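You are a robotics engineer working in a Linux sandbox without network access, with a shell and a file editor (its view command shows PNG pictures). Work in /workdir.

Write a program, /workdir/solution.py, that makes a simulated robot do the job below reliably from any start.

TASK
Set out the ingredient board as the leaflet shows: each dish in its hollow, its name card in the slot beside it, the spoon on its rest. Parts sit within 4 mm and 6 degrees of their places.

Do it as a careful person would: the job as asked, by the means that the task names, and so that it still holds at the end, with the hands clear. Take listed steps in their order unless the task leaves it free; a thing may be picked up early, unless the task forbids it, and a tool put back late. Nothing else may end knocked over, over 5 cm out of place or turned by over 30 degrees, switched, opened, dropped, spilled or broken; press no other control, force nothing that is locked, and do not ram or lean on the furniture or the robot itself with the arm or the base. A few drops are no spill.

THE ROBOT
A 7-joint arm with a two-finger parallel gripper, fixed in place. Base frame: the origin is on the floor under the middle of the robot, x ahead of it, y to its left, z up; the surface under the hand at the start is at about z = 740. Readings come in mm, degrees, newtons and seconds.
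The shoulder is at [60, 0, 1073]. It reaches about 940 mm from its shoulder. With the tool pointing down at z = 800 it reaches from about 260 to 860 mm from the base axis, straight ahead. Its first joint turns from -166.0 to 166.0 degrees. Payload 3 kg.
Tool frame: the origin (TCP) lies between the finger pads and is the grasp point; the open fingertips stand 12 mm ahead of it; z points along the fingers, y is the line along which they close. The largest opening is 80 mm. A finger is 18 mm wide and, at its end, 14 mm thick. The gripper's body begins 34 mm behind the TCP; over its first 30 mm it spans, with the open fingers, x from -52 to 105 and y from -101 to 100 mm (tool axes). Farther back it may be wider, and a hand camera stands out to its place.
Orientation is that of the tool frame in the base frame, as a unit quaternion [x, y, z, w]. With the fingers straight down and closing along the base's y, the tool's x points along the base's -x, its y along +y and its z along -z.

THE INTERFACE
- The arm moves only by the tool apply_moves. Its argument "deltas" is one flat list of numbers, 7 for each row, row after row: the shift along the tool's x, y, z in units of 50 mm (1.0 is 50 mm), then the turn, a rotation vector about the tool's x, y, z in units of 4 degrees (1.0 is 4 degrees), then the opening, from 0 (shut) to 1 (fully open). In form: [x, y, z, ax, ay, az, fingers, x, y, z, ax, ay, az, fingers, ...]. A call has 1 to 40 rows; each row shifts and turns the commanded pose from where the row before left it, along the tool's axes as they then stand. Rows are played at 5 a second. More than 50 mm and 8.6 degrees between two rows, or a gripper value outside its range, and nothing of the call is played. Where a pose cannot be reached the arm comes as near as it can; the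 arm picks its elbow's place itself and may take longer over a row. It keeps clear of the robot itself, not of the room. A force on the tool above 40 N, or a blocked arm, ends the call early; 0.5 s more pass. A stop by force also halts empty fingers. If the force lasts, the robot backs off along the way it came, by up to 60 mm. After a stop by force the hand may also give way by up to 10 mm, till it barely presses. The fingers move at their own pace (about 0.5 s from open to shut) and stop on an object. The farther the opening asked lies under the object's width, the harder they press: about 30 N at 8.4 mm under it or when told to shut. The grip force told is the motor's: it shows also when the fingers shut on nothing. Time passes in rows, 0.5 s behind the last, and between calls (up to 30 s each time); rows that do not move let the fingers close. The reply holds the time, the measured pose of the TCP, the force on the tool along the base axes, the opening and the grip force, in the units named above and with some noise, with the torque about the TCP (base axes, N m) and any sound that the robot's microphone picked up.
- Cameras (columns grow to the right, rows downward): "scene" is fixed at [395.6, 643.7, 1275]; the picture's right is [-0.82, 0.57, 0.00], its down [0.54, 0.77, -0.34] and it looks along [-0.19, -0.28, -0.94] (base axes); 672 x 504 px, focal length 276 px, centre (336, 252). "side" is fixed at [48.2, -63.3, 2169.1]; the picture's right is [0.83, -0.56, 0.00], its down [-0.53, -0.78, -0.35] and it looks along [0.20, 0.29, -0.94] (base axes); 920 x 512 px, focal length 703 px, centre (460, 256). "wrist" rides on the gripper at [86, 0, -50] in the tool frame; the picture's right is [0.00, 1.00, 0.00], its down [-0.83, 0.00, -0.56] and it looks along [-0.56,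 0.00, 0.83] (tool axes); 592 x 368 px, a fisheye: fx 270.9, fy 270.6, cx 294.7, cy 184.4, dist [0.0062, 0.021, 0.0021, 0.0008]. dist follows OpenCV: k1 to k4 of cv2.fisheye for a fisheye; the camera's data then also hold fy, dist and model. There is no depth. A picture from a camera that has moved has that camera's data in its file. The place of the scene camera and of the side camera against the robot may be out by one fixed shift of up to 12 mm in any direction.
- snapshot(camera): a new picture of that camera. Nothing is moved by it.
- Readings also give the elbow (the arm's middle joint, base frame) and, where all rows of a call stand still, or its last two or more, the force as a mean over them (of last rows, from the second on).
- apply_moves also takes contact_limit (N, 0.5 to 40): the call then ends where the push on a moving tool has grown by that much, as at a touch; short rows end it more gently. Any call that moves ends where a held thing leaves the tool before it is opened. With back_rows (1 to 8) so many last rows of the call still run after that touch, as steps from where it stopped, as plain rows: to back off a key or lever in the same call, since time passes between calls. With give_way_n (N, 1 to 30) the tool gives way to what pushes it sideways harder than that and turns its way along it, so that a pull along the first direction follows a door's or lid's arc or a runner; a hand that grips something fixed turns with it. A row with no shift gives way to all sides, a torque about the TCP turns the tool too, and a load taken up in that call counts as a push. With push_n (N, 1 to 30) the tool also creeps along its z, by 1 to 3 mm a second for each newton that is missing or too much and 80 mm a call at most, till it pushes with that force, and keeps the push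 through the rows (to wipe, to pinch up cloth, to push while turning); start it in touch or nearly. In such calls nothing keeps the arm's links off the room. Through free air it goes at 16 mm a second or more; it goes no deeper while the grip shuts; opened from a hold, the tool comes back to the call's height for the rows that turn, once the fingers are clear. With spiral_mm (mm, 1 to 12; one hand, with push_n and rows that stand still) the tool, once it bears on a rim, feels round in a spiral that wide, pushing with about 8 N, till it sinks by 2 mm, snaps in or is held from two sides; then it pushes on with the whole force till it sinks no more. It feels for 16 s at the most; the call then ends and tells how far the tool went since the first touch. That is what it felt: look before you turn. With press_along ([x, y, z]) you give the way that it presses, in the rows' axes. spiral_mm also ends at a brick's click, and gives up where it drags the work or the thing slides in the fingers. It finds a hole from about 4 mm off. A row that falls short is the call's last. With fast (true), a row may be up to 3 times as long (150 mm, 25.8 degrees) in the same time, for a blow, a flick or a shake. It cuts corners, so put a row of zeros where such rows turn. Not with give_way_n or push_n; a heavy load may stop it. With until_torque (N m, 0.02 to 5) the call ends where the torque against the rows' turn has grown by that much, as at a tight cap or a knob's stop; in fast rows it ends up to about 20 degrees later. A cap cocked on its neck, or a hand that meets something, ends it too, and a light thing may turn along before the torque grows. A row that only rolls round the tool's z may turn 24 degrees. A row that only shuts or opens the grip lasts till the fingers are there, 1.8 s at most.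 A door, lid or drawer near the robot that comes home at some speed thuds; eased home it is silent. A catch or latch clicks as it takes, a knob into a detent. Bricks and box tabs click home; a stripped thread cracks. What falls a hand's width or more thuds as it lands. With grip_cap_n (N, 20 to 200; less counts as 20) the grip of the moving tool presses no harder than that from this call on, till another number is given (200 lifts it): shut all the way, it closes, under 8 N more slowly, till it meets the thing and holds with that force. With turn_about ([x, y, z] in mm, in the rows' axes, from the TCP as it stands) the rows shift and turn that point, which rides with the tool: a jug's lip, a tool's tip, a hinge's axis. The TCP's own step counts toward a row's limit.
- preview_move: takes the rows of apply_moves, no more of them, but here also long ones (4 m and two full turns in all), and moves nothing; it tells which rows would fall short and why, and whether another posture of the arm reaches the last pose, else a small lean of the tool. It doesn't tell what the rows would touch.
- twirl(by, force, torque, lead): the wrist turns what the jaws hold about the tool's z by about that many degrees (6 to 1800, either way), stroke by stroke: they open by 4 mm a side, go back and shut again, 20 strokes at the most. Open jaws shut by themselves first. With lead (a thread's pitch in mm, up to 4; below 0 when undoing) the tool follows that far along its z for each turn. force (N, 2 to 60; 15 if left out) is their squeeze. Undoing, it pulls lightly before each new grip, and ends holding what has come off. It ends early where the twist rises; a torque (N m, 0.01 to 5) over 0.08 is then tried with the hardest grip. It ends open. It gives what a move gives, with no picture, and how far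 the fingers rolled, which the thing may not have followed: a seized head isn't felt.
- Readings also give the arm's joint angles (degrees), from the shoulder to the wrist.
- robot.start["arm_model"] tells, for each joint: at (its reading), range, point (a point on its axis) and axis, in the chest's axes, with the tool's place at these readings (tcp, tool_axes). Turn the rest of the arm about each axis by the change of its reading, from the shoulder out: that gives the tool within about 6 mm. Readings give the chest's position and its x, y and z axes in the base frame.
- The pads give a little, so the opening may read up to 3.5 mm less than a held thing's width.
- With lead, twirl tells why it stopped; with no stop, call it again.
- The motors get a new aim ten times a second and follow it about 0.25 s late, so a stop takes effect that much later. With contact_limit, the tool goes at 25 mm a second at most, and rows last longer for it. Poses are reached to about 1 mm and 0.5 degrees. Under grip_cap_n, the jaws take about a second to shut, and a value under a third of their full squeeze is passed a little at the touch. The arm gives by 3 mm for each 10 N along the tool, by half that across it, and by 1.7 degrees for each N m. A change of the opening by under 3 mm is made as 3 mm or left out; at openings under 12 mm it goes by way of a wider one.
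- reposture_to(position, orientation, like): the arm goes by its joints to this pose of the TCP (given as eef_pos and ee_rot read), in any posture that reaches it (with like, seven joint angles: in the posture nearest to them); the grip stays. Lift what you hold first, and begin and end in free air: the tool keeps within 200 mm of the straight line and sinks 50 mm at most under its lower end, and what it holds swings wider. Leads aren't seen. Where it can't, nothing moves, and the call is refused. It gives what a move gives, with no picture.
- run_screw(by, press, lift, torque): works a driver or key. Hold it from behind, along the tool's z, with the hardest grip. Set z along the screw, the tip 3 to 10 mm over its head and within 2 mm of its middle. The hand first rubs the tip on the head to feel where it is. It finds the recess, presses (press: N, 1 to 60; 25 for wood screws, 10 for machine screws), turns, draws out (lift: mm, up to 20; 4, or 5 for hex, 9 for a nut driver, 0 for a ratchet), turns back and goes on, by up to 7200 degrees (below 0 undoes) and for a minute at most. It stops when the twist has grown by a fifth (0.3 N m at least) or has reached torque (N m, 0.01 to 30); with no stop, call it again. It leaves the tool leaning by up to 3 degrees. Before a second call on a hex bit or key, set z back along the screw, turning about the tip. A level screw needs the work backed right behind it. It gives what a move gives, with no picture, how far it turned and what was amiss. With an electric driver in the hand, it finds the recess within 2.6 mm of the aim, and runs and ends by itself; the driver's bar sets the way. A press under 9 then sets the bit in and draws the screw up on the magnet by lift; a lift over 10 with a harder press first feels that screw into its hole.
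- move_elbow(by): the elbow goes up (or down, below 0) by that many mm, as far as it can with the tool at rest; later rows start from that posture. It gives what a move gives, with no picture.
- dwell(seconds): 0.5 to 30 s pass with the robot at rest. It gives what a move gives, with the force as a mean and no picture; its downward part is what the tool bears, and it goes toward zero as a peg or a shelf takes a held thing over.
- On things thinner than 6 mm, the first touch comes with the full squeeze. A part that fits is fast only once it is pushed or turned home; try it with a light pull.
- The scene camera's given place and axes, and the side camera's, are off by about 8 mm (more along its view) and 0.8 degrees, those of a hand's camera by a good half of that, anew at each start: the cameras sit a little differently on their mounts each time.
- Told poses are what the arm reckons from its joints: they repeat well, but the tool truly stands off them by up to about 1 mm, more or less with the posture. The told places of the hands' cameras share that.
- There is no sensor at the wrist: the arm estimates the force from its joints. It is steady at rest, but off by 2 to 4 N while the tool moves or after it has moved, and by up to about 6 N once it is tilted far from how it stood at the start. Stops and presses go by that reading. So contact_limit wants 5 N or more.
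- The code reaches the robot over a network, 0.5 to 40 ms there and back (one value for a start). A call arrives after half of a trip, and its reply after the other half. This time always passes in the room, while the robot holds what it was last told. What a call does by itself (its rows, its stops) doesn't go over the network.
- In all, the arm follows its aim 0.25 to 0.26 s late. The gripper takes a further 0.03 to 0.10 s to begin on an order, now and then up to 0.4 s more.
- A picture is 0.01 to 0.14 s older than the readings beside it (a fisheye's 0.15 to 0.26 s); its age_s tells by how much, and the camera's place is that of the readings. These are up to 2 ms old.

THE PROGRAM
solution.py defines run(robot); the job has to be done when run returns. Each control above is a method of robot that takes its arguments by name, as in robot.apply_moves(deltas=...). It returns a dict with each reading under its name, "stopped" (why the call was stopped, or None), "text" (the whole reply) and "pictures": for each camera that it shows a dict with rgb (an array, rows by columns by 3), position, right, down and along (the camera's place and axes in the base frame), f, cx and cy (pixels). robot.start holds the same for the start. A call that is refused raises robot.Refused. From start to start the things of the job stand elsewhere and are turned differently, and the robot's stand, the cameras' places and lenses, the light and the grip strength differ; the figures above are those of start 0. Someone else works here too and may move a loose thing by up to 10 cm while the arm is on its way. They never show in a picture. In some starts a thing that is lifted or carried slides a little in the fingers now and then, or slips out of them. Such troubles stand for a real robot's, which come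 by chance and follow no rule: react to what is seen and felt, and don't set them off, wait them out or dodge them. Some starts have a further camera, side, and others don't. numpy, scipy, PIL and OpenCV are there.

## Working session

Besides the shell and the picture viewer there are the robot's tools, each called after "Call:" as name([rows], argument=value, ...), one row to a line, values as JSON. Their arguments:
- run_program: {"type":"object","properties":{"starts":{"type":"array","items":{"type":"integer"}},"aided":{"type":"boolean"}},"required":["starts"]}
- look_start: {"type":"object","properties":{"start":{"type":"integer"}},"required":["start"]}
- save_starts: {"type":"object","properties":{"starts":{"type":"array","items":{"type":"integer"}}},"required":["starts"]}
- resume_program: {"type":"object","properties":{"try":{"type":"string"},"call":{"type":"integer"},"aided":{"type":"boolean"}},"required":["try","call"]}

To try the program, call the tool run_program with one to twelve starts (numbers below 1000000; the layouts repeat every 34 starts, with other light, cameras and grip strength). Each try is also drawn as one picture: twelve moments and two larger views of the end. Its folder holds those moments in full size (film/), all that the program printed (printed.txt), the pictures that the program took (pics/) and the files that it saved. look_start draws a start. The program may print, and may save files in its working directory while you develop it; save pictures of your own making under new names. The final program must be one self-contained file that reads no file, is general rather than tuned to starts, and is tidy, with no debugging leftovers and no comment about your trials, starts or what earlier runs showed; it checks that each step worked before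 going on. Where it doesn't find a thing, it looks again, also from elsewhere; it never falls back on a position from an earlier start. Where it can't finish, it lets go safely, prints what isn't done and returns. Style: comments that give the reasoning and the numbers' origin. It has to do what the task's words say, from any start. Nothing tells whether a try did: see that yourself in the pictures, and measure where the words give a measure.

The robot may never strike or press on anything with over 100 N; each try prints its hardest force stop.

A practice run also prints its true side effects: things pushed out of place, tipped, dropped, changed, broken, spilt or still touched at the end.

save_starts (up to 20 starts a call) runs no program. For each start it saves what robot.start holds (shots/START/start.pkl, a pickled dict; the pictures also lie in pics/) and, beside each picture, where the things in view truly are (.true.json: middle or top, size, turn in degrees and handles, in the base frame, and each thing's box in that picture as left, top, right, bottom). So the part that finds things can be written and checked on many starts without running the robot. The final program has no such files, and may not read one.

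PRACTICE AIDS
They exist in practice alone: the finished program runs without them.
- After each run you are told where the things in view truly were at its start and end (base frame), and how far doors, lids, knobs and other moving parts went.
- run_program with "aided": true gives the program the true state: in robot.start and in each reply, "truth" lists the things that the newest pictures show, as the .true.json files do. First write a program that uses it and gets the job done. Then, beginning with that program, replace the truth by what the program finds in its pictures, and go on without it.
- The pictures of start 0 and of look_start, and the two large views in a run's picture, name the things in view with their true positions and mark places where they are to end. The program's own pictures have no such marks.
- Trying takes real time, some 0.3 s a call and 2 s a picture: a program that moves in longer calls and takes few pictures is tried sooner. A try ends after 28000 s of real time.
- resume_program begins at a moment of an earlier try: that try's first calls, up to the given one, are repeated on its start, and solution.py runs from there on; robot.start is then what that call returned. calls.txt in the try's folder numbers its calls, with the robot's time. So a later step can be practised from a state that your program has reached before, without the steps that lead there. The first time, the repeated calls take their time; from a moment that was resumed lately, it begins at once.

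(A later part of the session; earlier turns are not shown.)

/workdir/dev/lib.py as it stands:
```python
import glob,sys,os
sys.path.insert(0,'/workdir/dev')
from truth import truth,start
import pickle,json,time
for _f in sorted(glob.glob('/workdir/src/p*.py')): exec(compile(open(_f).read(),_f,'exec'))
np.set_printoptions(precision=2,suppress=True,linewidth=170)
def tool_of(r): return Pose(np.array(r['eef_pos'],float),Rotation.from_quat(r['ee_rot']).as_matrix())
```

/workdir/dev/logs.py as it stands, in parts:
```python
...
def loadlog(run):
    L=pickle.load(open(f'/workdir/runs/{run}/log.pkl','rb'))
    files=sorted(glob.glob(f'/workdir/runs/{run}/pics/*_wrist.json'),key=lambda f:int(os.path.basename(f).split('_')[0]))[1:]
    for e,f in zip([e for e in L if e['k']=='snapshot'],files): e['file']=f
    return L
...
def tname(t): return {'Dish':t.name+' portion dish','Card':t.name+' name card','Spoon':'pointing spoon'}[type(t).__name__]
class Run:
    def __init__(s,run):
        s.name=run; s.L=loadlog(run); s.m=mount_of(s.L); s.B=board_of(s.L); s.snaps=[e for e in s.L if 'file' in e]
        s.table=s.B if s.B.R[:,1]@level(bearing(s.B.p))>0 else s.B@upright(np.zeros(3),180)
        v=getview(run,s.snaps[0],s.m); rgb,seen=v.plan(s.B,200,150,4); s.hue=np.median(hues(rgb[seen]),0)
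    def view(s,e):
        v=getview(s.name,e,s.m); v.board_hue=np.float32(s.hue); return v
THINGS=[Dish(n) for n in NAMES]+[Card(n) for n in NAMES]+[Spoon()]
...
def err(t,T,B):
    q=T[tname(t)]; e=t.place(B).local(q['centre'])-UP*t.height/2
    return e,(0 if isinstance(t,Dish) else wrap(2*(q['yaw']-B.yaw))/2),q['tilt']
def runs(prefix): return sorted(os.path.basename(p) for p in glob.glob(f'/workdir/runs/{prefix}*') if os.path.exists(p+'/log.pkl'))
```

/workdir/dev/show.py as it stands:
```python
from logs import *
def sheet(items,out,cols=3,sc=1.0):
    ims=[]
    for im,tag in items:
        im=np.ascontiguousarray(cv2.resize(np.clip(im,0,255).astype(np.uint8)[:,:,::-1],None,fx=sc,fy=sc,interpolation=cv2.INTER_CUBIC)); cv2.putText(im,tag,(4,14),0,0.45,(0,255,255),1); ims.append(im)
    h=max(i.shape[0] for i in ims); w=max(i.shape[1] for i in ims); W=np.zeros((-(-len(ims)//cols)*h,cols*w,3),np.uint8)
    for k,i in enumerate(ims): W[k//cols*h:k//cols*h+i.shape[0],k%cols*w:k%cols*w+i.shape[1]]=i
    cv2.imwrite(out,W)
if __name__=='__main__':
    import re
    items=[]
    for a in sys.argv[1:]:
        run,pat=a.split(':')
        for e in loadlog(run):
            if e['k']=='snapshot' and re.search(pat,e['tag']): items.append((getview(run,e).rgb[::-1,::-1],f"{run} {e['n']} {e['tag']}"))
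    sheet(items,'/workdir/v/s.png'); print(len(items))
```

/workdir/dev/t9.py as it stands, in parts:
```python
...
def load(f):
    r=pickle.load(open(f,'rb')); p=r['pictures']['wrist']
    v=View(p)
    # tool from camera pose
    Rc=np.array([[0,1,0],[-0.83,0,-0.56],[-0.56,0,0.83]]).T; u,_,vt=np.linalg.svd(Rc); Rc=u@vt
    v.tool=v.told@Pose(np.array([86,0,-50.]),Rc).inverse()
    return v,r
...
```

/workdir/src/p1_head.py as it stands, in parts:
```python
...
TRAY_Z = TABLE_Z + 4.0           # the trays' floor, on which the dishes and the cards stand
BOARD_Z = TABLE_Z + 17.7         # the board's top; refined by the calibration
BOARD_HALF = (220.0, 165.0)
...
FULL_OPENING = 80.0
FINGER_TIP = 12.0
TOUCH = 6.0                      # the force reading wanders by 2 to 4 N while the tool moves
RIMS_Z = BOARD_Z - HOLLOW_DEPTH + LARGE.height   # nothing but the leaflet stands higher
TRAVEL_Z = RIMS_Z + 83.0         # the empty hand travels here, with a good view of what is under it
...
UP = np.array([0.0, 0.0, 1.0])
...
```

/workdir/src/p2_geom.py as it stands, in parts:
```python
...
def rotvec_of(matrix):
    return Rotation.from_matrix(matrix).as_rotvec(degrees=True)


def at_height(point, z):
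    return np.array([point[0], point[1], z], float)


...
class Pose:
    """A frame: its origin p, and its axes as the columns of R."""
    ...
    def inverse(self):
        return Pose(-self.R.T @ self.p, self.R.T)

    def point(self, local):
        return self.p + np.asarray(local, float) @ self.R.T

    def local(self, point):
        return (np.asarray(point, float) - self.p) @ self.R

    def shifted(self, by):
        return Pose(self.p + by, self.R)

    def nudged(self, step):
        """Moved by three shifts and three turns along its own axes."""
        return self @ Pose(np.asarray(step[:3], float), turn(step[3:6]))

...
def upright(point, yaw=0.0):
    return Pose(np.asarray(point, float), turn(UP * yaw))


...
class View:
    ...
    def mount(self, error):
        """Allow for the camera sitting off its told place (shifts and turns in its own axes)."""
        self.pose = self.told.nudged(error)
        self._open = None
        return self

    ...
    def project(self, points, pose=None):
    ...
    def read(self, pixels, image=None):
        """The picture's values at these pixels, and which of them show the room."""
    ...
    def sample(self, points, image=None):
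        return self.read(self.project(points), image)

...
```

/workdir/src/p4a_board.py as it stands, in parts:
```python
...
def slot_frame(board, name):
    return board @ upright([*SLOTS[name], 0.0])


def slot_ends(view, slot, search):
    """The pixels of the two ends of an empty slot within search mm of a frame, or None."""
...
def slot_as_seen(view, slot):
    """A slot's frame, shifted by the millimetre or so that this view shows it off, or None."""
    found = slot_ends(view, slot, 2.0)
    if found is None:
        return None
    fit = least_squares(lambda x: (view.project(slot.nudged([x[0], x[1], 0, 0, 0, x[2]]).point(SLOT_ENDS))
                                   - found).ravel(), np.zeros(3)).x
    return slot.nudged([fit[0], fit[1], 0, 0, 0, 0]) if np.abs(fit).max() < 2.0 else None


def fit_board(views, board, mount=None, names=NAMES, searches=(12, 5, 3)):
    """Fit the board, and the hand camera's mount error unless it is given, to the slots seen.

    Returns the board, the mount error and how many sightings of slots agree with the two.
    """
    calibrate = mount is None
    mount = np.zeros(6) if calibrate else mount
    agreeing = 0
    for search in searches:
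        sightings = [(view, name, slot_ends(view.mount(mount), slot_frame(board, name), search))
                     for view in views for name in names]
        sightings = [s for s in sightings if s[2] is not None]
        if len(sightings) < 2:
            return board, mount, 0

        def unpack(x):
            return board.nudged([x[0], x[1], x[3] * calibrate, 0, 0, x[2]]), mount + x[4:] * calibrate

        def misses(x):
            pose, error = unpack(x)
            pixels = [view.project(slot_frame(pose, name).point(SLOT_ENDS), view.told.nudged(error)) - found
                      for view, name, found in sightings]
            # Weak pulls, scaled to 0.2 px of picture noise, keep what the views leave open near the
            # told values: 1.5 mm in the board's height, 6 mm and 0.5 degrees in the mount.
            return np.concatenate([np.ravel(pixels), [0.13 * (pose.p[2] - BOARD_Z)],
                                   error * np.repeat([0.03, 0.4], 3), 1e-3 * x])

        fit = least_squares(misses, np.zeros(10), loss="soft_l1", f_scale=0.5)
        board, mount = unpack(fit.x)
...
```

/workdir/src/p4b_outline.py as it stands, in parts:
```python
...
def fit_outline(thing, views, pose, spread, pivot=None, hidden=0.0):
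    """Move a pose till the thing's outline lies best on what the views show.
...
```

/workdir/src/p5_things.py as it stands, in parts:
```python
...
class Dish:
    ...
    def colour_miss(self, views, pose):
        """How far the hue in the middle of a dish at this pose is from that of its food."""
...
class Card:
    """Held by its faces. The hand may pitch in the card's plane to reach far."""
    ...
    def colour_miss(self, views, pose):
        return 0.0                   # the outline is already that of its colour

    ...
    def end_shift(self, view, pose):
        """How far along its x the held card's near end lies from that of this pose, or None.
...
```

```bash
cd /workdir/dev; python - <<'E'
def sub(f,a,b):
    s=open(f).read(); assert s.count(a)==1,(f,a,s.count(a)); open(f,'w').write(s.replace(a,b))
f='/workdir/src/p4a_board.py'
sub(f,'''            return board.nudged([x[0], x[1], x[3] * calibrate, 0, 0, x[2]]), mount + x[4:] * calibrate
''','''            return board.nudged([x[0], x[1], 0, 0, 0, x[2]]), mount + x[3:] * calibrate
''')
sub(f,'''            # told values: 1.5 mm in the board's height, 6 mm and 0.5 degrees in the mount.
            return np.concatenate([np.ravel(pixels), [0.13 * (pose.p[2] - BOARD_Z)],
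                                   error * np.repeat([0.03, 0.4], 3), 1e-3 * x])

        fit = least_squares(misses, np.zeros(10), loss''','''            # told values: 6 mm and 0.5 degrees in the mount.
            return np.concatenate([np.ravel(pixels), error * np.repeat([0.03, 0.4], 3), 1e-3 * x])

        fit = least_squares(misses, np.zeros(9), loss''')
sub('/workdir/src/p1_head.py',"# the board's top; refined by the calibration","# the board's top")
E
cat > e5.py <<'E'
from logs import *
# refit the calibration with the present source and cache it; then the in-hand and slot biases
for run in [r for a in sys.argv[1:] for r in runs(a)]:
    R=Run(run); V=[R.view(e) for e in R.snaps[:6]]
    B,m,n=fit_board(V,upright(at_height(R.B.p,BOARD_Z),R.B.yaw))
    pickle.dump((B.p,B.R,m),open(f'/workdir/v/cal_{run}.pkl','wb'))
    res=[]
    for mm,BB in ((R.m,R.B),(m,B)):
        S=[]; seen=set()
        for e in R.snaps:
            t=[t for t in THINGS[7:14] if e['tag'] in('set_out/put/carry '+t.label,'above '+t.label)]
            if not t or t[0] in seen: continue
            t=t[0]; seen.add(t); v=R.view(e).mount(mm); q=e['T'][tname(t)]
            c=v.tool.local(q['centre'])*[1,0,1]; x=np.cross(v.tool.R[:,1],UP); x/=np.linalg.norm(x); x*=np.sign(x@(v.pose.p-v.tool.p))
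            y=v.tool.R[:,1]*np.sign(np.cross(UP,x)@v.tool.R[:,1]); P=Pose(v.tool.point(c),np.column_stack([x,y,np.cross(x,y)])).nudged([0,0,-21,0,0,0])
            sh=t.end_shift(v,P); sl=slot_frame(BB,t.name); a=slot_as_seen(v,sl)
            o=np.full(2,np.nan) if a is None else P.R.T[:2]@(a.p-sl.p)
            S.append([np.nan if sh is None else sh,*o])
        S=np.array(S); res.append(f'end {np.nanmedian(S[:,0]):.2f} slot {np.nanmedian(S[:,1:],0)} n{(~np.isnan(S[:,1])).sum()}')
    print(run,n,(B.p-R.B.p).round(1),(m-R.m).round(1),' -> '.join(res),S[:,0].round(1))
E
python e5.py 012 013 014
```

```text
012_start0 26 [ 0.   0.  -0.1] [-0.  -0.1  0.1 -0.   0.  -0. ] end -0.50 slot [ 0.29 -0.04] n7 -> end -0.40 slot [ 0.26 -0.04] n7 [-0.6 -0.7 -0.6 -0.4 -0.1 -0.   0.2]
013_start11 27 [-0.  -0.   0.1] [ 0.   0.1 -0.1  0.  -0.   0. ] end 0.30 slot [-0.03 -0.03] n3 -> end 0.25 slot [ 0.01 -0.02] n3 [ 0.3 -0.   0.3  0.5 -0.   0.2]
013_start28 27 [-0.  -0.   0.8] [-0.   0.4 -0.7  0.  -0.   0. ] end 0.30 slot [-0.13 -0.37] n5 -> end -0.15 slot [ 0.03 -0.36] n5 [-0.8  0.3 -1.3 -0.1 -0.  -0.2]
013_start29 27 [-0.  -0.   0.5] [ 0.   0.3 -0.4  0.  -0.   0. ] end 0.10 slot [-0.17 -0.51] n7 -> end -0.30 slot [-0.06 -0.51] n7 [ 0.4 -0.1 -0.3 -0.3 -0.8 -0.4  0.4]
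013_start4 28 [ 0.  -0.   0.5] [-0.   0.3 -0.5  0.   0.  -0. ] end 0.10 slot [0.12 0.03] n7 -> end -0.10 slot [0.33 0.04] n7 [-0.1 -0.1  0.1 -0.3 -0.1 -0.2  1.4]
014_start34 26 [-1.3  1.5 -0. ] [-0. -0.  0. -0.  0.  0.] end -0.20 slot [-1.61  0.01] n7 -> end -0.20 slot [0.38 0.  ] n7 [-0.5  0.4 -0.2 -1.   0.5 -0.2 -0.6]
014_start35 26 [-0.  -0.   0.4] [-0.   0.2 -0.3  0.   0.  -0. ] end -0.10 slot [0.15 0.16] n7 -> end -0.30 slot [0.23 0.18] n7 [-0.4  0.5 -0.3 -0.  -0.8  0.1 -0.5]
014_start36 26 [-0.  -0.   0.5] [-0.   0.3 -0.5  0.   0.  -0. ] end -0.10 slot [-0.02 -0.03] n7 -> end -0.50 slot [ 0.1  -0.02] n7 [-0.8 -0.1 -0.8 -0.4 -0.4 -0.5 -1. ]
014_start37 26 [-0.  -0.   0.4] [ 0.   0.2 -0.3  0.   0.  -0. ] end 0.50 slot [-0.06  0.13] n7 -> end 0.30 slot [0.02 0.13] n7 [ 0.3  0.4  1.1  0.4 -0.5 -1.5 -0. ]
014_start38 29 [-0.  -0.   0.8] [-0.   0.4 -0.7  0.   0.   0. ] end 1.00 slot [ 0.5  -0.11] n7 -> end 0.50 slot [ 0.68 -0.11] n7 [-0.4 -0.5 -0.5  0.5  0.8  1.5  0.7]
014_start39 26 [-0.  -0.   0.3] [-0.   0.2 -0.3  0.   0.  -0. ] end 0.20 slot [-0.18 -0.21] n7 -> end -0.00 slot [-0.08 -0.2 ] n7 [-0.  -0.   1.  -0.1 -0.  -0.2 -0. ]
014_start40 27 [ 0.   0.  -1.3] [ 0.  -0.7  1.2 -0.1  0.  -0. ] end -2.40 slot [-0.29 -0.14] n7 -> end -1.60 slot [-0.48 -0.15] n7 [-2.6 -2.1 -2.1 -1.6 -1.1 -1.3 -1.6]
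014_start41 26 [ 0.   0.  -0.1] [ 0.  -0.1  0.1 -0.  -0.   0. ] end -0.80 slot [-0.35  0.42] n7 -> end -0.70 slot [-0.38  0.42] n7 [-1.8 -1.5  0.4 -0.9 -0.7 -0.  -0.2]
```

```bash
cd /workdir/dev; cat > e6.py <<'E'
from logs import *
from show import sheet
items=[]
for run in ('014_start40','014_start34','014_start41','013_start28'):
    R=Run(run); V=[R.view(e) for e in R.snaps[:6]]
    for s in (-1,1):
        v=V[0]; g=v.tool.point([[[9,s*(40+y),z] for y in np.arange(-6,20,0.125)] for z in np.arange(-12,18,0.125)])
        px=v.project(g)
        a=np.mean([w.read(px)[0] for w in V],0); a=np.clip(a*1.5,0,255)
        a[192,::8]=(0,255,0); a[::8,48]=(0,255,0)
        items.append((a,run[-2:]+' %.1f'%v.opening))
sheet(items,'/workdir/v/s.png',8,1)
E
python e6.py
```

```text
(no output)
```

View /workdir/v/s.png

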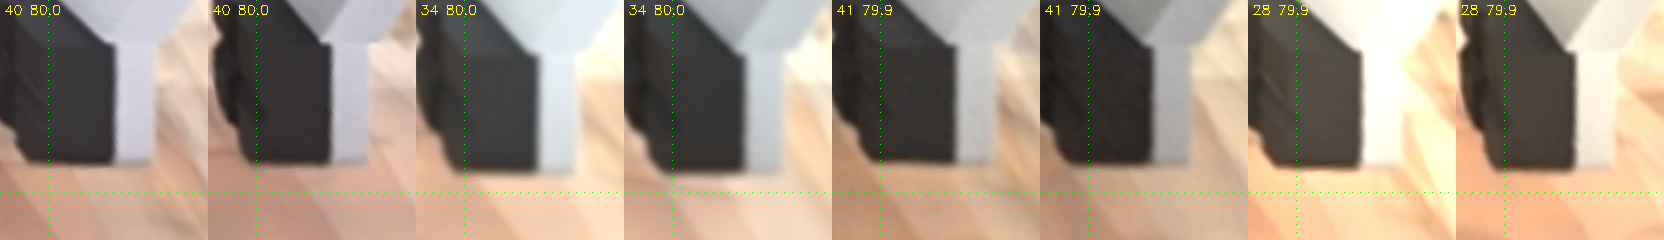

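```bash
cd /workdir/dev; cat > e7.py <<'E'
from logs import *
def pad_corners(views,ref=(9.0,48.9,8.9)):
    view=views[0]; shade=np.median([np.sqrt(v.rgb.mean(-1)) for v in views],0).astype(np.float32)
    steps=np.arange(-4,4.01,0.1); out=[]; loc=[]
    for side in (-1,1):
        corner=np.array(ref)*[1,side,1]; found=corner.copy()
        for across,along in ((np.array([0,side,0]),np.array([0,0,1])),(np.array([0,0,1]),np.array([0,side,0]))):
            points=corner+steps[:,None,None]*across-np.linspace(3,6,7)[:,None]*along
            prof=view.sample(view.tool.point(points),shade)[0].mean(1)
            found+=across*steps[np.argmax(ndimage.gaussian_filter1d(prof,4,order=1))]
        loc.append(found)
    return np.array(loc)
A=[]
for run in [r for a in sys.argv[1:] for r in runs(a)]:
    R=Run(run); p,Rm,m=pickle.load(open(f'/workdir/v/cal_{run}.pkl','rb')); V=[R.view(e).mount(m) for e in R.snaps[:6]]
    c=pad_corners(V); A.append([(c[1,1]+c[0,1])/2,(c[1,1]-c[0,1])/2,c[:,2].mean(),c[1,2]-c[0,2]]); print(run,np.array(A[-1]))
print(np.mean(A,0),np.median(A,0),np.std(A,0))
E
python e7.py 012 013 014
```

```text
012_start0 [ 0.4 48.7  8.8  0.2]
013_start11 [ 0.05 48.85  9.3   0.4 ]
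013_start28 [ 0.3 48.5  8.4  0.2]
013_start29 [ 0.3 48.9  9.7  0.2]
013_start4 [ 0.15 48.95  9.1   0.2 ]
014_start34 [-0.05 49.05  9.7   0.  ]
014_start35 [ 0.1 49.3 10.   0.2]
014_start36 [ 0.45 48.65  8.6  -0.2 ]
014_start37 [-0.45 48.75  8.75  0.1 ]
014_start38 [ 1.   49.4  10.45  0.1 ]
014_start39 [-0.1 49.   9.2  0. ]
014_start40 [ 0.55 48.75  9.8   0.  ]
014_start41 [-0.7  48.7   8.55  0.3 ]
[ 0.15 48.88  9.26  0.13] [ 0.15 48.85  9.2   0.2 ] [0.42 0.25 0.61 0.15]
```

```bash
cd /workdir/dev; python - <<'E'
def sub(f,a,b):
    s=open(f).read(); assert s.count(a)==1,(f,a,s.count(a)); open(f,'w').write(s.replace(a,b))
f='/workdir/src/p4a_board.py'
sub(f,'''def fit_board(''','''def pad_corners(views):
    """The pixels of the black pads' outer tips. The open fingers stay put while the room moves."""
    view, steps, pixels = views[0], np.arange(-4, 4.01, 0.1), []
    shade = np.median([np.sqrt(view.rgb.mean(-1)) for view in views], 0).astype(np.float32)
    for corner in PAD_CORNERS:
        outward, found = np.array([0.0, np.sign(corner[1]), 0.0]), np.array(corner)
        for across, along in ((outward, UP), (UP, outward)):
            points = corner + steps[:, None, None] * across - np.linspace(3, 6, 7)[:, None] * along
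            profile = view.sample(view.tool.point(points), shade)[0].mean(1)
            found += across * steps[np.argmax(ndimage.gaussian_filter1d(profile, 4, order=1))]
        pixels.append(view.project(view.tool.point(found)))
    return np.array(pixels)


def fit_board(''')
sub(f,'''    Returns the board, the mount error and how many sightings of slots agree with the two.
''','''    The arm's own errors of about 1 mm would pass for errors of the mount, so the last round also
    ties the camera to the fingers. Returns the board, the mount error and how many sightings of
    slots agree with the two.
''')
sub(f,'''            return board, mount, 0

''','''            return board, mount, 0
        pads, weight = pad_corners(views), 10.0 * (calibrate and search == searches[-1])

''')
sub(f,'''            return np.concatenate([np.ravel(pixels), error * np.repeat([0.03, 0.4], 3), 1e-3 * x])
''','''            fingers = views[0].project(views[0].tool.point(PAD_CORNERS), views[0].told.nudged(error)) - pads
            return np.concatenate([np.ravel(pixels), weight * fingers.ravel(),
                                   error * np.repeat([0.03, 0.4], 3), 1e-3 * x])
''')
sub(f,'''    found = slot_ends(view, slot, 2.0)''','''    found = slot_ends(view, slot, 3.0)''')
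sub(f,'''np.abs(fit).max() < 2.0''','''np.abs(fit).max() < 2.8''')
sub('/workdir/src/p1_head.py',"FINGER_TIP = 12.0\n","FINGER_TIP = 12.0\nPAD_CORNERS = ((9.0, -48.9, 9.25), (9.0, 48.9, 9.25))   # as calibrated pictures show them, fully open\n")
sub('logs.py',"s.snaps=[e for e in s.L if 'file' in e]\n","""s.snaps=[e for e in s.L if 'file' in e]
        s.B=[Pose(*e['board']) for e in s.L if 'board' in e][0]
        if os.path.exists(f'/workdir/v/cal_{run}.pkl'): p,Rm,s.m=pickle.load(open(f'/workdir/v/cal_{run}.pkl','rb')); s.B=Pose(p,Rm)
""")
E
python e5.py 012 013 014 | cut -c1-170; python e7.py 012 013 014 | tail -1
```

```text
012_start0 26 [ 0.  -0.1  0. ] [-0.4 -0.5 -0.  -0.1  0.1  0.1] end -0.40 slot [ 0.26 -0.04] n7 -> end -0.00 slot [0.38 0.25] n7 [-0.2 -0.4 -0.2 -0.   0.3  0.4  0.6]
013_start11 27 [-0.1  0.1  0. ] [ 0.2 -0.  -0.1 -0.  -0.   0.2] end 0.25 slot [ 0.01 -0.02] n3 -> end 0.30 slot [ 0.15 -0.35] n3 [ 0.3 -0.   0.3  0.5 -0.1  0.3]
013_start28 27 [-0.1 -0.1  0. ] [-0.2 -1.  -0.1 -0.2  0.   0.1] end -0.15 slot [ 0.03 -0.36] n5 -> end 0.55 slot [ 0.64 -0.25] n5 [-0.2  1.  -0.7  0.7  0.6  0.5]
013_start29 27 [-0. -0.  0.] [-0.2  0.3 -0.4  0.   0.   0.1] end -0.30 slot [-0.06 -0.51] n7 -> end -0.50 slot [-0.04 -0.35] n7 [ 0.2 -0.4 -0.6 -0.5 -1.  -0.6  0.2]
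013_start4 28 [-0.  0.  0.] [-0.1 -0.1  0.3 -0.   0.   0.1] end -0.10 slot [0.33 0.04] n7 -> end -0.00 slot [0.19 0.2 ] n7 [-0.1  0.1  0.2 -0.2 -0.  -0.2  1.5]
014_start34 26 [0. 0. 0.] [ 0.1  0.4 -0.1  0.1 -0.   0. ] end -0.20 slot [0.38 0.  ] n7 -> end -0.60 slot [ 0.22 -0.08] n7 [-0.9 -0.  -0.6 -1.3  0.1 -0.6 -0.9]
014_start35 26 [-0.   0.1  0. ] [ 0.1  0.9  0.   0.2 -0.   0.1] end -0.30 slot [0.23 0.18] n7 -> end -1.10 slot [ 0.01 -0.14] n7 [-1.2 -0.3 -1.1 -0.8 -1.6 -0.7 -1.2]
014_start36 26 [ 0.1 -0.2  0. ] [-0.7 -0.7  0.1 -0.1  0.1 -0.1] end -0.50 slot [ 0.1  -0.02] n7 -> end -0.20 slot [0.27 0.47] n7 [-0.2  0.4 -0.3 -1.5  0.2  0.1 -0.5]
014_start37 26 [-0.2  0.1  0. ] [ 0.8 -0.5  0.2 -0.1 -0.1  0.1] end 0.30 slot [0.02 0.13] n7 -> end 0.55 slot [ 0.51 -0.33] n7 [ 0.7  0.7  1.5  nan -0.1 -1.1  0.4]
014_start38 29 [-0.  -0.2  0. ] [-1.5  1.4 -0.2  0.2  0.2 -0.1] end 0.50 slot [ 0.68 -0.11] n7 -> end -0.70 slot [0.06 0.37] n7 [-1.4 -1.5 -1.6 -0.7 -0.4  0.3 -0.3]
014_start39 26 [-0.  0.  0.] [ 0.1  0.   0.3  0.  -0.   0. ] end -0.00 slot [-0.08 -0.2 ] n7 -> end -0.00 slot [-0.11 -0.29] n7 [-0.  -0.   1.  -0.1 -0.  -0.2 -0. ]
014_start40 27 [-0.1 -0.2  0. ] [-0.9  0.3 -0.8  0.   0.1 -0.1] end -1.60 slot [-0.48 -0.15] n7 -> end -1.90 slot [-0.81  0.55] n7 [-2.9 -2.5 -2.2 -1.9 -1.4 -1.6 -1.9]
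014_start41 26 [-0.2  0.2  0. ] [ 1.2 -0.6  0.2 -0.1 -0.2  0.2] end -0.70 slot [-0.38  0.42] n7 -> end 0.50 slot [-0.02 -0.57] n7 [ 0.6 -0.9  1.  -0.5 -0.2  0.5  0.5]
[-0.   48.89  9.26  0.03] [ 0.   48.9   9.25  0.  ] [0.03 0.03 0.03 0.06]
```

```bash
cd /workdir/dev; cat > e8.py <<'E'
from logs import *
import collections
def one(run):
    R=Run(run); S=collections.defaultdict(list); out=[]
    def judge(t,V,e,kind):
        place=t.place(R.B); s=fit_outline(t,V,place,t.seated,place.shifted(UP*t.pivot),t.hidden)
        off=place.inverse()@s.pose; mid=UP*t.height/2; d=off.point(mid)-mid; x,y,tl=err(t,e['T'],R.B); x[2]-=0.5
        k=kind+type(t).__name__; S[k].append([*(d-x),off.tilt-tl,s.support])
        if np.linalg.norm(d-x)>2.4 or abs(off.tilt-tl)>2.9 or s.support<t.least_support+0.03 or t.colour_miss(V,s.pose)>0.09: out.append(f"{run[4:]} {e['n']} {kind} {t.label} fit{d.round(1)} true{x.round(1)} rot{rotvec_of(off.R).round(0)} t{tl} s{s.support:.2f}/{s.share:.1f} c{t.colour_miss(V,s.pose):.2f}")
    for t in THINGS:
        E=[e for e in R.snaps if e['tag']=='set_out/inspect '+t.label]; n=2 if isinstance(t,Card) else 1
        if E: judge(t,[R.view(e) for e in E[:n]],E[0],'I')
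    E=[e for e in R.snaps if e['tag']=='review'][:4]; V=[R.view(e) for e in E]
    for t in THINGS:
        if E and np.linalg.norm(err(t,E[0]['T'],R.B)[0])<8: judge(t,sorted(V,key=lambda v:np.linalg.norm(v.pose.p-t.place(R.B).p))[:3],E[0],'R')
    return S,out
if __name__=='__main__':
    from multiprocessing import Pool
    A=collections.defaultdict(list)
    with Pool(2) as p:
        for S,out in p.imap(one,[r for a in sys.argv[1:] for r in runs(a)]):
            for k in S: A[k]+=S[k]
            for l in out: print(l)
    for k,a in A.items(): a=np.array(a); print(k,len(a),'mean',a.mean(0),'sd',a.std(0)[:4],'min',a[:,4].min().round(2))
E
OMP_NUM_THREADS=1 python e8.py 014
```

```text
start34 253 I chilli card fit[-0.4  0.3 -2.7] true[ 1.3  0.2 -0.2] rot[-0. -1.  0.] t0 s0.62/1.0 c0.00
start34 336 I ginger card fit[2.  0.1 2.3] true[ 2.1  0.7 -0.2] rot[ 1.  2. -1.] t0 s0.59/1.0 c0.00
start34 453 I spoon fit[-0.1 -0.2  3.5] true[-0.3 -0.3 -0. ] rot[0. 0. 0.] t0 s0.73/1.0 c0.00
start34 562 R potato card fit[ 0.6 -0.2 -3. ] true[ 0.3 -0.2 -0.2] rot[1. 0. 0.] t0 s0.53/0.9 c0.00
start34 562 R ginger card fit[1.7 0.3 2.5] true[ 2.1  0.7 -0.2] rot[-2.  1.  0.] t0 s0.52/0.5 c0.00
start34 562 R carrot card fit[-1.7 -0.3 -1.5] true[-0.3  0.1 -0.2] rot[ 3. -4. -0.] t0 s0.53/0.7 c0.00
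start34 562 R spoon fit[ 0.9 -0.6  3.3] true[ 1.1 -0.3 -0. ] rot[-0. -1.  1.] t0 s0.54/0.3 c0.00
start35 472 R ginger card fit[ 0.7 -0.2  3.4] true[ 0.3 -0.  -0.2] rot[-0.  1.  0.] t0 s0.54/0.4 c0.00
start35 472 R carrot card fit[-0.1 -0.2 -0.7] true[ 1.5  0.3 -0.2] rot[ 2. -2. -0.] t0 s0.54/0.7 c0.00
start36 205 I carrot dish fit[ 1.6 -3.8 -0.2] true[ 0.  -1.8 -0.2] rot[-3. -1.  0.] t0 s0.40/1.0 c0.02
start36 298 I chilli card fit[-1.1  0.8 -3. ] true[-0.3  0.3 -0.2] rot[-1. -0.  0.] t0 s0.72/1.0 c0.00
start36 323 I ginger card fit[ 0.1  1.  -0.3] true[-0.2  0.1 -0.2] rot[-3. -1.  1.] t0 s0.66/1.0 c0.00
start36 425 R ginger card fit[ 0.1 -0.1  4.1] true[-0.2  0.1 -0.2] rot[-1. -0.  0.] t0 s0.57/0.4 c0.00
start36 425 R spoon fit[-3.6  0.1  2. ] true[-2.9 -1.  -0. ] rot[-0. -1.  0.] t0 s0.61/0.3 c0.00
start37 159 I carrot dish fit[ 1.5 -1.6  0.2] true[ 0.6  0.7 -0.2] rot[-3. -1. -0.] t0 s0.48/1.0 c0.00
start37 416 I spoon fit[1.6 0.  3.1] true[ 0.6  1.5 -0. ] rot[-0. -0.  0.] t0 s0.75/1.0 c0.00
start37 461 R ginger card fit[0.4 0.  4.2] true[-0.3 -0.4 -0.2] rot[-0. -0.  0.] t0 s0.58/0.4 c0.00
start37 461 R carrot card fit[-1.2  0.  -0.6] true[-0.6 -0.  -0.2] rot[ 2. -3.  1.] t0 s0.55/0.7 c0.00
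start38 269 I ginger card fit[0.2 0.3 2.4] true[ 0.2 -1.3 -0.2] rot[-2. -0. -1.] t0 s0.62/1.0 c0.00
start38 409 I spoon fit[-0.3 -0.1  3.5] true[-1.  -1.1  0. ] rot[0. 0. 0.] t0 s0.78/1.0 c0.00
start39 197 I carrot dish fit[ 1.2 -2.9  0.1] true[ 0.1 -0.2 -0.2] rot[-2. -1.  0.] t0 s0.43/1.0 c0.04
start39 405 R ginger card fit[0.4 0.1 3.9] true[-0.5 -0.6 -0.2] rot[-0. -0.  0.] t0 s0.56/0.4 c0.00
start39 405 R carrot card fit[-1.5 -0.2 -0.1] true[-0.7 -0.7 -0.2] rot[ 3. -2. -0.] t0 s0.56/0.7 c0.00
start39 405 R spoon fit[-1.1  0.5  2.3] true[-0.1  0.4 -0. ] rot[ 0. -1.  1.] t0 s0.62/0.3 c0.00
start40 75 I chilli dish fit[ 2.1  1.8 -0.8] true[ 2.9 -0.7 -0.2] rot[ 2. -0.  0.] t0 s0.59/1.0 c0.01
start40 117 I onion dish fit[-0.1  2.3 -1. ] true[ 1.3  0.4 -0.2] rot[0. 0. 0.] t0 s0.71/1.0 c0.02
start40 284 I potato card fit[-0.2 -0.9 -1.6] true[ 2.1 -2.2 -0.2] rot[ 4. -1. -0.] t5 s0.66/1.0 c0.00
start40 484 R ginger dish fit[ 2.3  1.2 -0.6] true[ 2.2  1.1 -0.2] rot[ 1. -3.  0.] t0 s0.65/1.0 c0.01
start40 484 R ginger card fit[ 0.8 -0.6  4.5] true[ 1.2 -0.2 -0.2] rot[-0. -0. -0.] t0 s0.53/0.4 c0.00
start40 484 R onion card fit[0.3 0.7 0.9] true[ 1.3 -1.4 -0.2] rot[-1. -0. -0.] t0 s0.60/0.6 c0.00
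start40 484 R spoon fit[-1.3  0.9  2.9] true[-0.6 -0.5  0. ] rot[ 0. -1.  0.] t0 s0.66/0.3 c0.00
start41 528 I tomato card fit[ 2.4  0.5 -0.3] true[-15.5   0.9   6.8] rot[-2. 10. -0.] t25 s0.30/1.0 c0.00
start41 673 I ginger card fit[ 2.1 -2.4  2.9] true[-0.2 -1.9 -0.2] rot[ 8.  2. -0.] t6 s0.64/1.0 c0.00
start41 800 R tomato card fit[ 0.3  0.3 -2.4] true[-0.6 -0.3 -0.2] rot[ 0. -1. -0.] t0 s0.60/0.7 c0.00
start41 800 R ginger card fit[1.7 0.3 2.5] true[ 0.4  0.2 -0.2] rot[-2. -0.  0.] t0 s0.54/0.4 c0.00
IDish 56 mean [ 0.    0.18 -0.31  0.85  0.59] sd [0.68 1.08 0.99 0.74] min 0.4
ICard 56 mean [ 0.24  0.22 -0.18  0.96  0.69] sd [2.53 0.74 1.51 2.24] min 0.3
ISpoon 8 mean [ 0.28 -0.11  1.72  0.82  0.75] sd [0.5  0.7  1.3  0.53] min 0.72
RDish 56 mean [ 0.16 -0.13 -0.04  0.94  0.57] sd [0.61 0.66 0.7  0.55] min 0.44
RCard 56 mean [-0.04  0.1  -0.49  1.32  0.6 ] sd [0.69 0.58 1.84 0.91] min 0.48
RSpoon 8 mean [-0.3   0.07  2.04  0.99  0.54] sd [0.72 0.91 0.74 0.52] min 0.39
```

```bash
cd /workdir/dev; cat > e9.py <<'E'
from logs import *
import collections
S=collections.defaultdict(list)
for run in [r for a in sys.argv[1:] for r in runs(a)]:
    L=loadlog(run); B=[Pose(*e['board']) for e in L if 'board' in e][0]
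    for t in THINGS[:7]:
        P=[e for e in L if e['tag']=='set_out/put '+t.label and e['held']]; I=[e for e in L if e['tag']=='set_out/inspect '+t.label]
        if not I: continue
        P=[e for e in P if e['n']<I[0]['n']]; tool=tool_of(P[-1]); pl=t.place(B)
        r=(tool.p-pl.p)*[1,1,0]; rad=np.linalg.norm(r); r/=rad; F=np.array([r,np.cross(UP,r),UP])
        a=P[-2]; ha=F@(np.array(a['T'][tname(t)]['centre'])-tool_of(a).p)+[t.size.radius-3,0,t.height/2-6]
        q=I[0]['T'][tname(t)]; d=F@(np.array(q['centre'])-pl.p-UP*t.height/2)
        S[t.name].append([*ha,a['T'][tname(t)]['tilt'],*d[:2],rad-t.size.radius+3,tool.p[2]-pl.p[2]-t.height+6])
for k,a in S.items(): a=np.array(a); print(k.ljust(10),'mean',np.median(a,0).round(1),'sd',a.std(0).round(1))
for run,name in (('014_start35','chilli'),('014_start37','chilli'),('014_start38','potato'),('014_start40','potato'),('014_start41','ginger')):
    L=loadlog(run); B=[Pose(*e['board']) for e in L if 'board' in e][0]; t=Card(name)
    n=[e['n'] for e in L if e['tag']=='set_out/inspect '+t.label][0]
    for e in L[n-5:n-1]:
        x,y,tl=err(t,e['T'],B); o=t.place(B).inverse()@tool_of(e)
        print(run[-2:],e['n'],e['tag'][8:18],x.round(1),'t',tl,'tcp',o.p.round(1),'z',o.R[:,2].round(3),'w',e['gripper_width'],e['force'],bool(e['stopped']))
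E
python e9.py 014
```

```text
tomato     mean [-0.1 -0.4 -0.8  1.  -0.2 -0.2  0.1  1.3] sd [1.  0.6 4.8 0.4 0.7 0.6 0.4 4.9]
potato     mean [-0.1 -0.5 -0.5  0.5 -0.1 -0.4 -0.   1.1] sd [0.4 1.4 2.8 0.5 0.4 1.2 0.3 2.4]
chilli     mean [ 2.2  0.1 -0.6  3.5  1.9  0.1  0.2  2.2] sd [0.5 0.9 1.1 0.5 1.4 0.5 0.5 0.5]
ginger     mean [ 2.6  0.6 -0.8  4.   1.4  0.6 -0.3  2.8] sd [0.4 0.4 0.6 0.  0.9 0.6 0.7 0.4]
onion      mean [ 0.7 -0.1  1.3  0.   0.5  0.2  0.1 -0.5] sd [0.4 0.5 0.9 0.3 0.4 0.5 0.3 0.2]
fenugreek  mean [-0.1  0.5 -0.3  1.  -0.   0.2  0.   1.6] sd [0.7 0.6 0.8 0.4 0.6 0.6 0.4 0.7]
carrot     mean [ 0.2  1.4 -0.6  0.   0.1  0.9 -0.2  1.3] sd [0.6 1.2 2.4 0.7 0.8 0.9 0.6 2.1]
35 221 put/insert [-0.2  0.2 15.7] t 1 tcp [-0.1  0.3 53. ] z [ 0.01 -0.   -1.  ] w 2.2 [1.1, -0.3, 0.4] False
35 222 put/insert [-0.2  0.2  4.7] t 0 tcp [-0.4  0.2 41.8] z [-0.  0. -1.] w 2.2 [0.7, -0.2, 1.1] False
35 223 put chilli [0.5 0.9 0.7] t 2 tcp [-0.4  0.2 41.7] z [-0.  0. -1.] w 6.4 [0.7, -0.1, 1.2] False
35 224 put chilli [-0.3  3.   0.7] t 8 tcp [ -0.4  -0.3 137.1] z [-0.  0. -1.] w 6.4 [1.7, 0.6, -0.5] False
37 196 put/insert [ 0.  -0.1 16.7] t 1 tcp [ 0.2 -0.2 53.3] z [-0.  0. -1.] w 2.2 [1.5, 0.1, 2.6] False
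37 197 put/insert [0.7 0.6 5.7] t 1 tcp [ 0.3 -0.  42.5] z [-0.  0. -1.] w 2.2 [2.2, 0.4, 2.4] False
37 198 put chilli [ 0.7 -0.9  0.7] t 3 tcp [ 0.3 -0.  42.5] z [-0.  0. -1.] w 6.5 [2.0, 0.6, 2.6] False
37 199 put chilli [ 0.  -1.6  0.7] t 5 tcp [  0.4   0.1 137.1] z [-0.  0. -1.] w 6.5 [1.2, 0.7, -0.2] False
38 379 put/insert [-0.2  0.5 17.1] t 2 tcp [-1.5  0.8 58.7] z [-0. -0. -1.] w 2.3 [-1.1, -1.0, 4.4] False
38 380 put/insert [-0.9 -0.2  7.1] t 2 tcp [-2.   0.8 48.5] z [-0. -0. -1.] w 2.3 [1.6, 1.1, 4.3] False
38 381 put potato [-0.2 -0.9  1.1] t 3 tcp [-1.6  1.1 48. ] z [-0. -0. -1.] w 6.5 [1.5, 0.9, 2.7] False
38 382 put potato [-0.2 -0.9  1.1] t 3 tcp [ -1.8   0.9 137.9] z [-0. -0. -1.] w 6.5 [0.0, 0.9, -0.1] False
40 278 put/insert [ 2.2 -0.3 15. ] t 1 tcp [-0.1 -0.2 56.4] z [ 0. -0. -1.] w 2.3 [0.4, 0.5, 0.4] False
40 279 put/insert [ 2.2 -0.3  4. ] t 1 tcp [-0.2 -0.3 45.4] z [ 0. -0. -1.] w 2.3 [0.5, 1.9, 0.2] False
40 280 put potato [ 2.1 -1.3 -1. ] t 2 tcp [-0.2 -0.3 45.3] z [ 0. -0. -1.] w 6.7 [0.7, 1.6, 1.0] False
40 281 put potato [ 2.1 -2.3 -1. ] t 5 tcp [  0.3  -0.2 135.6] z [-0.   -0.01 -1.  ] w 6.7 [0.1, 1.2, -1.9] False
41 667 put/insert [-0.1  0.7 17.2] t 1 tcp [-0.1  0.2 53.6] z [-0. -0. -1.] w 2.3 [-0.3, 0.5, -1.3] False
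41 668 put/insert [-0.1  0.7  5.2] t 1 tcp [ 0.2  0.6 41.8] z [-0. -0. -1.] w 2.3 [-1.5, -0.1, -0.2] False
41 669 put ginger [-0.8 -0.   0.2] t 2 tcp [ 0.2  0.6 41.8] z [-0. -0. -1.] w 6.8 [-1.2, -0.4, -0.2] False
41 670 put ginger [-0.7 -1.4  0.2] t 6 tcp [ -0.2   0.6 137.1] z [-0. -0. -1.] w 6.8 [-1.3, -0.1, -1.4] False
```

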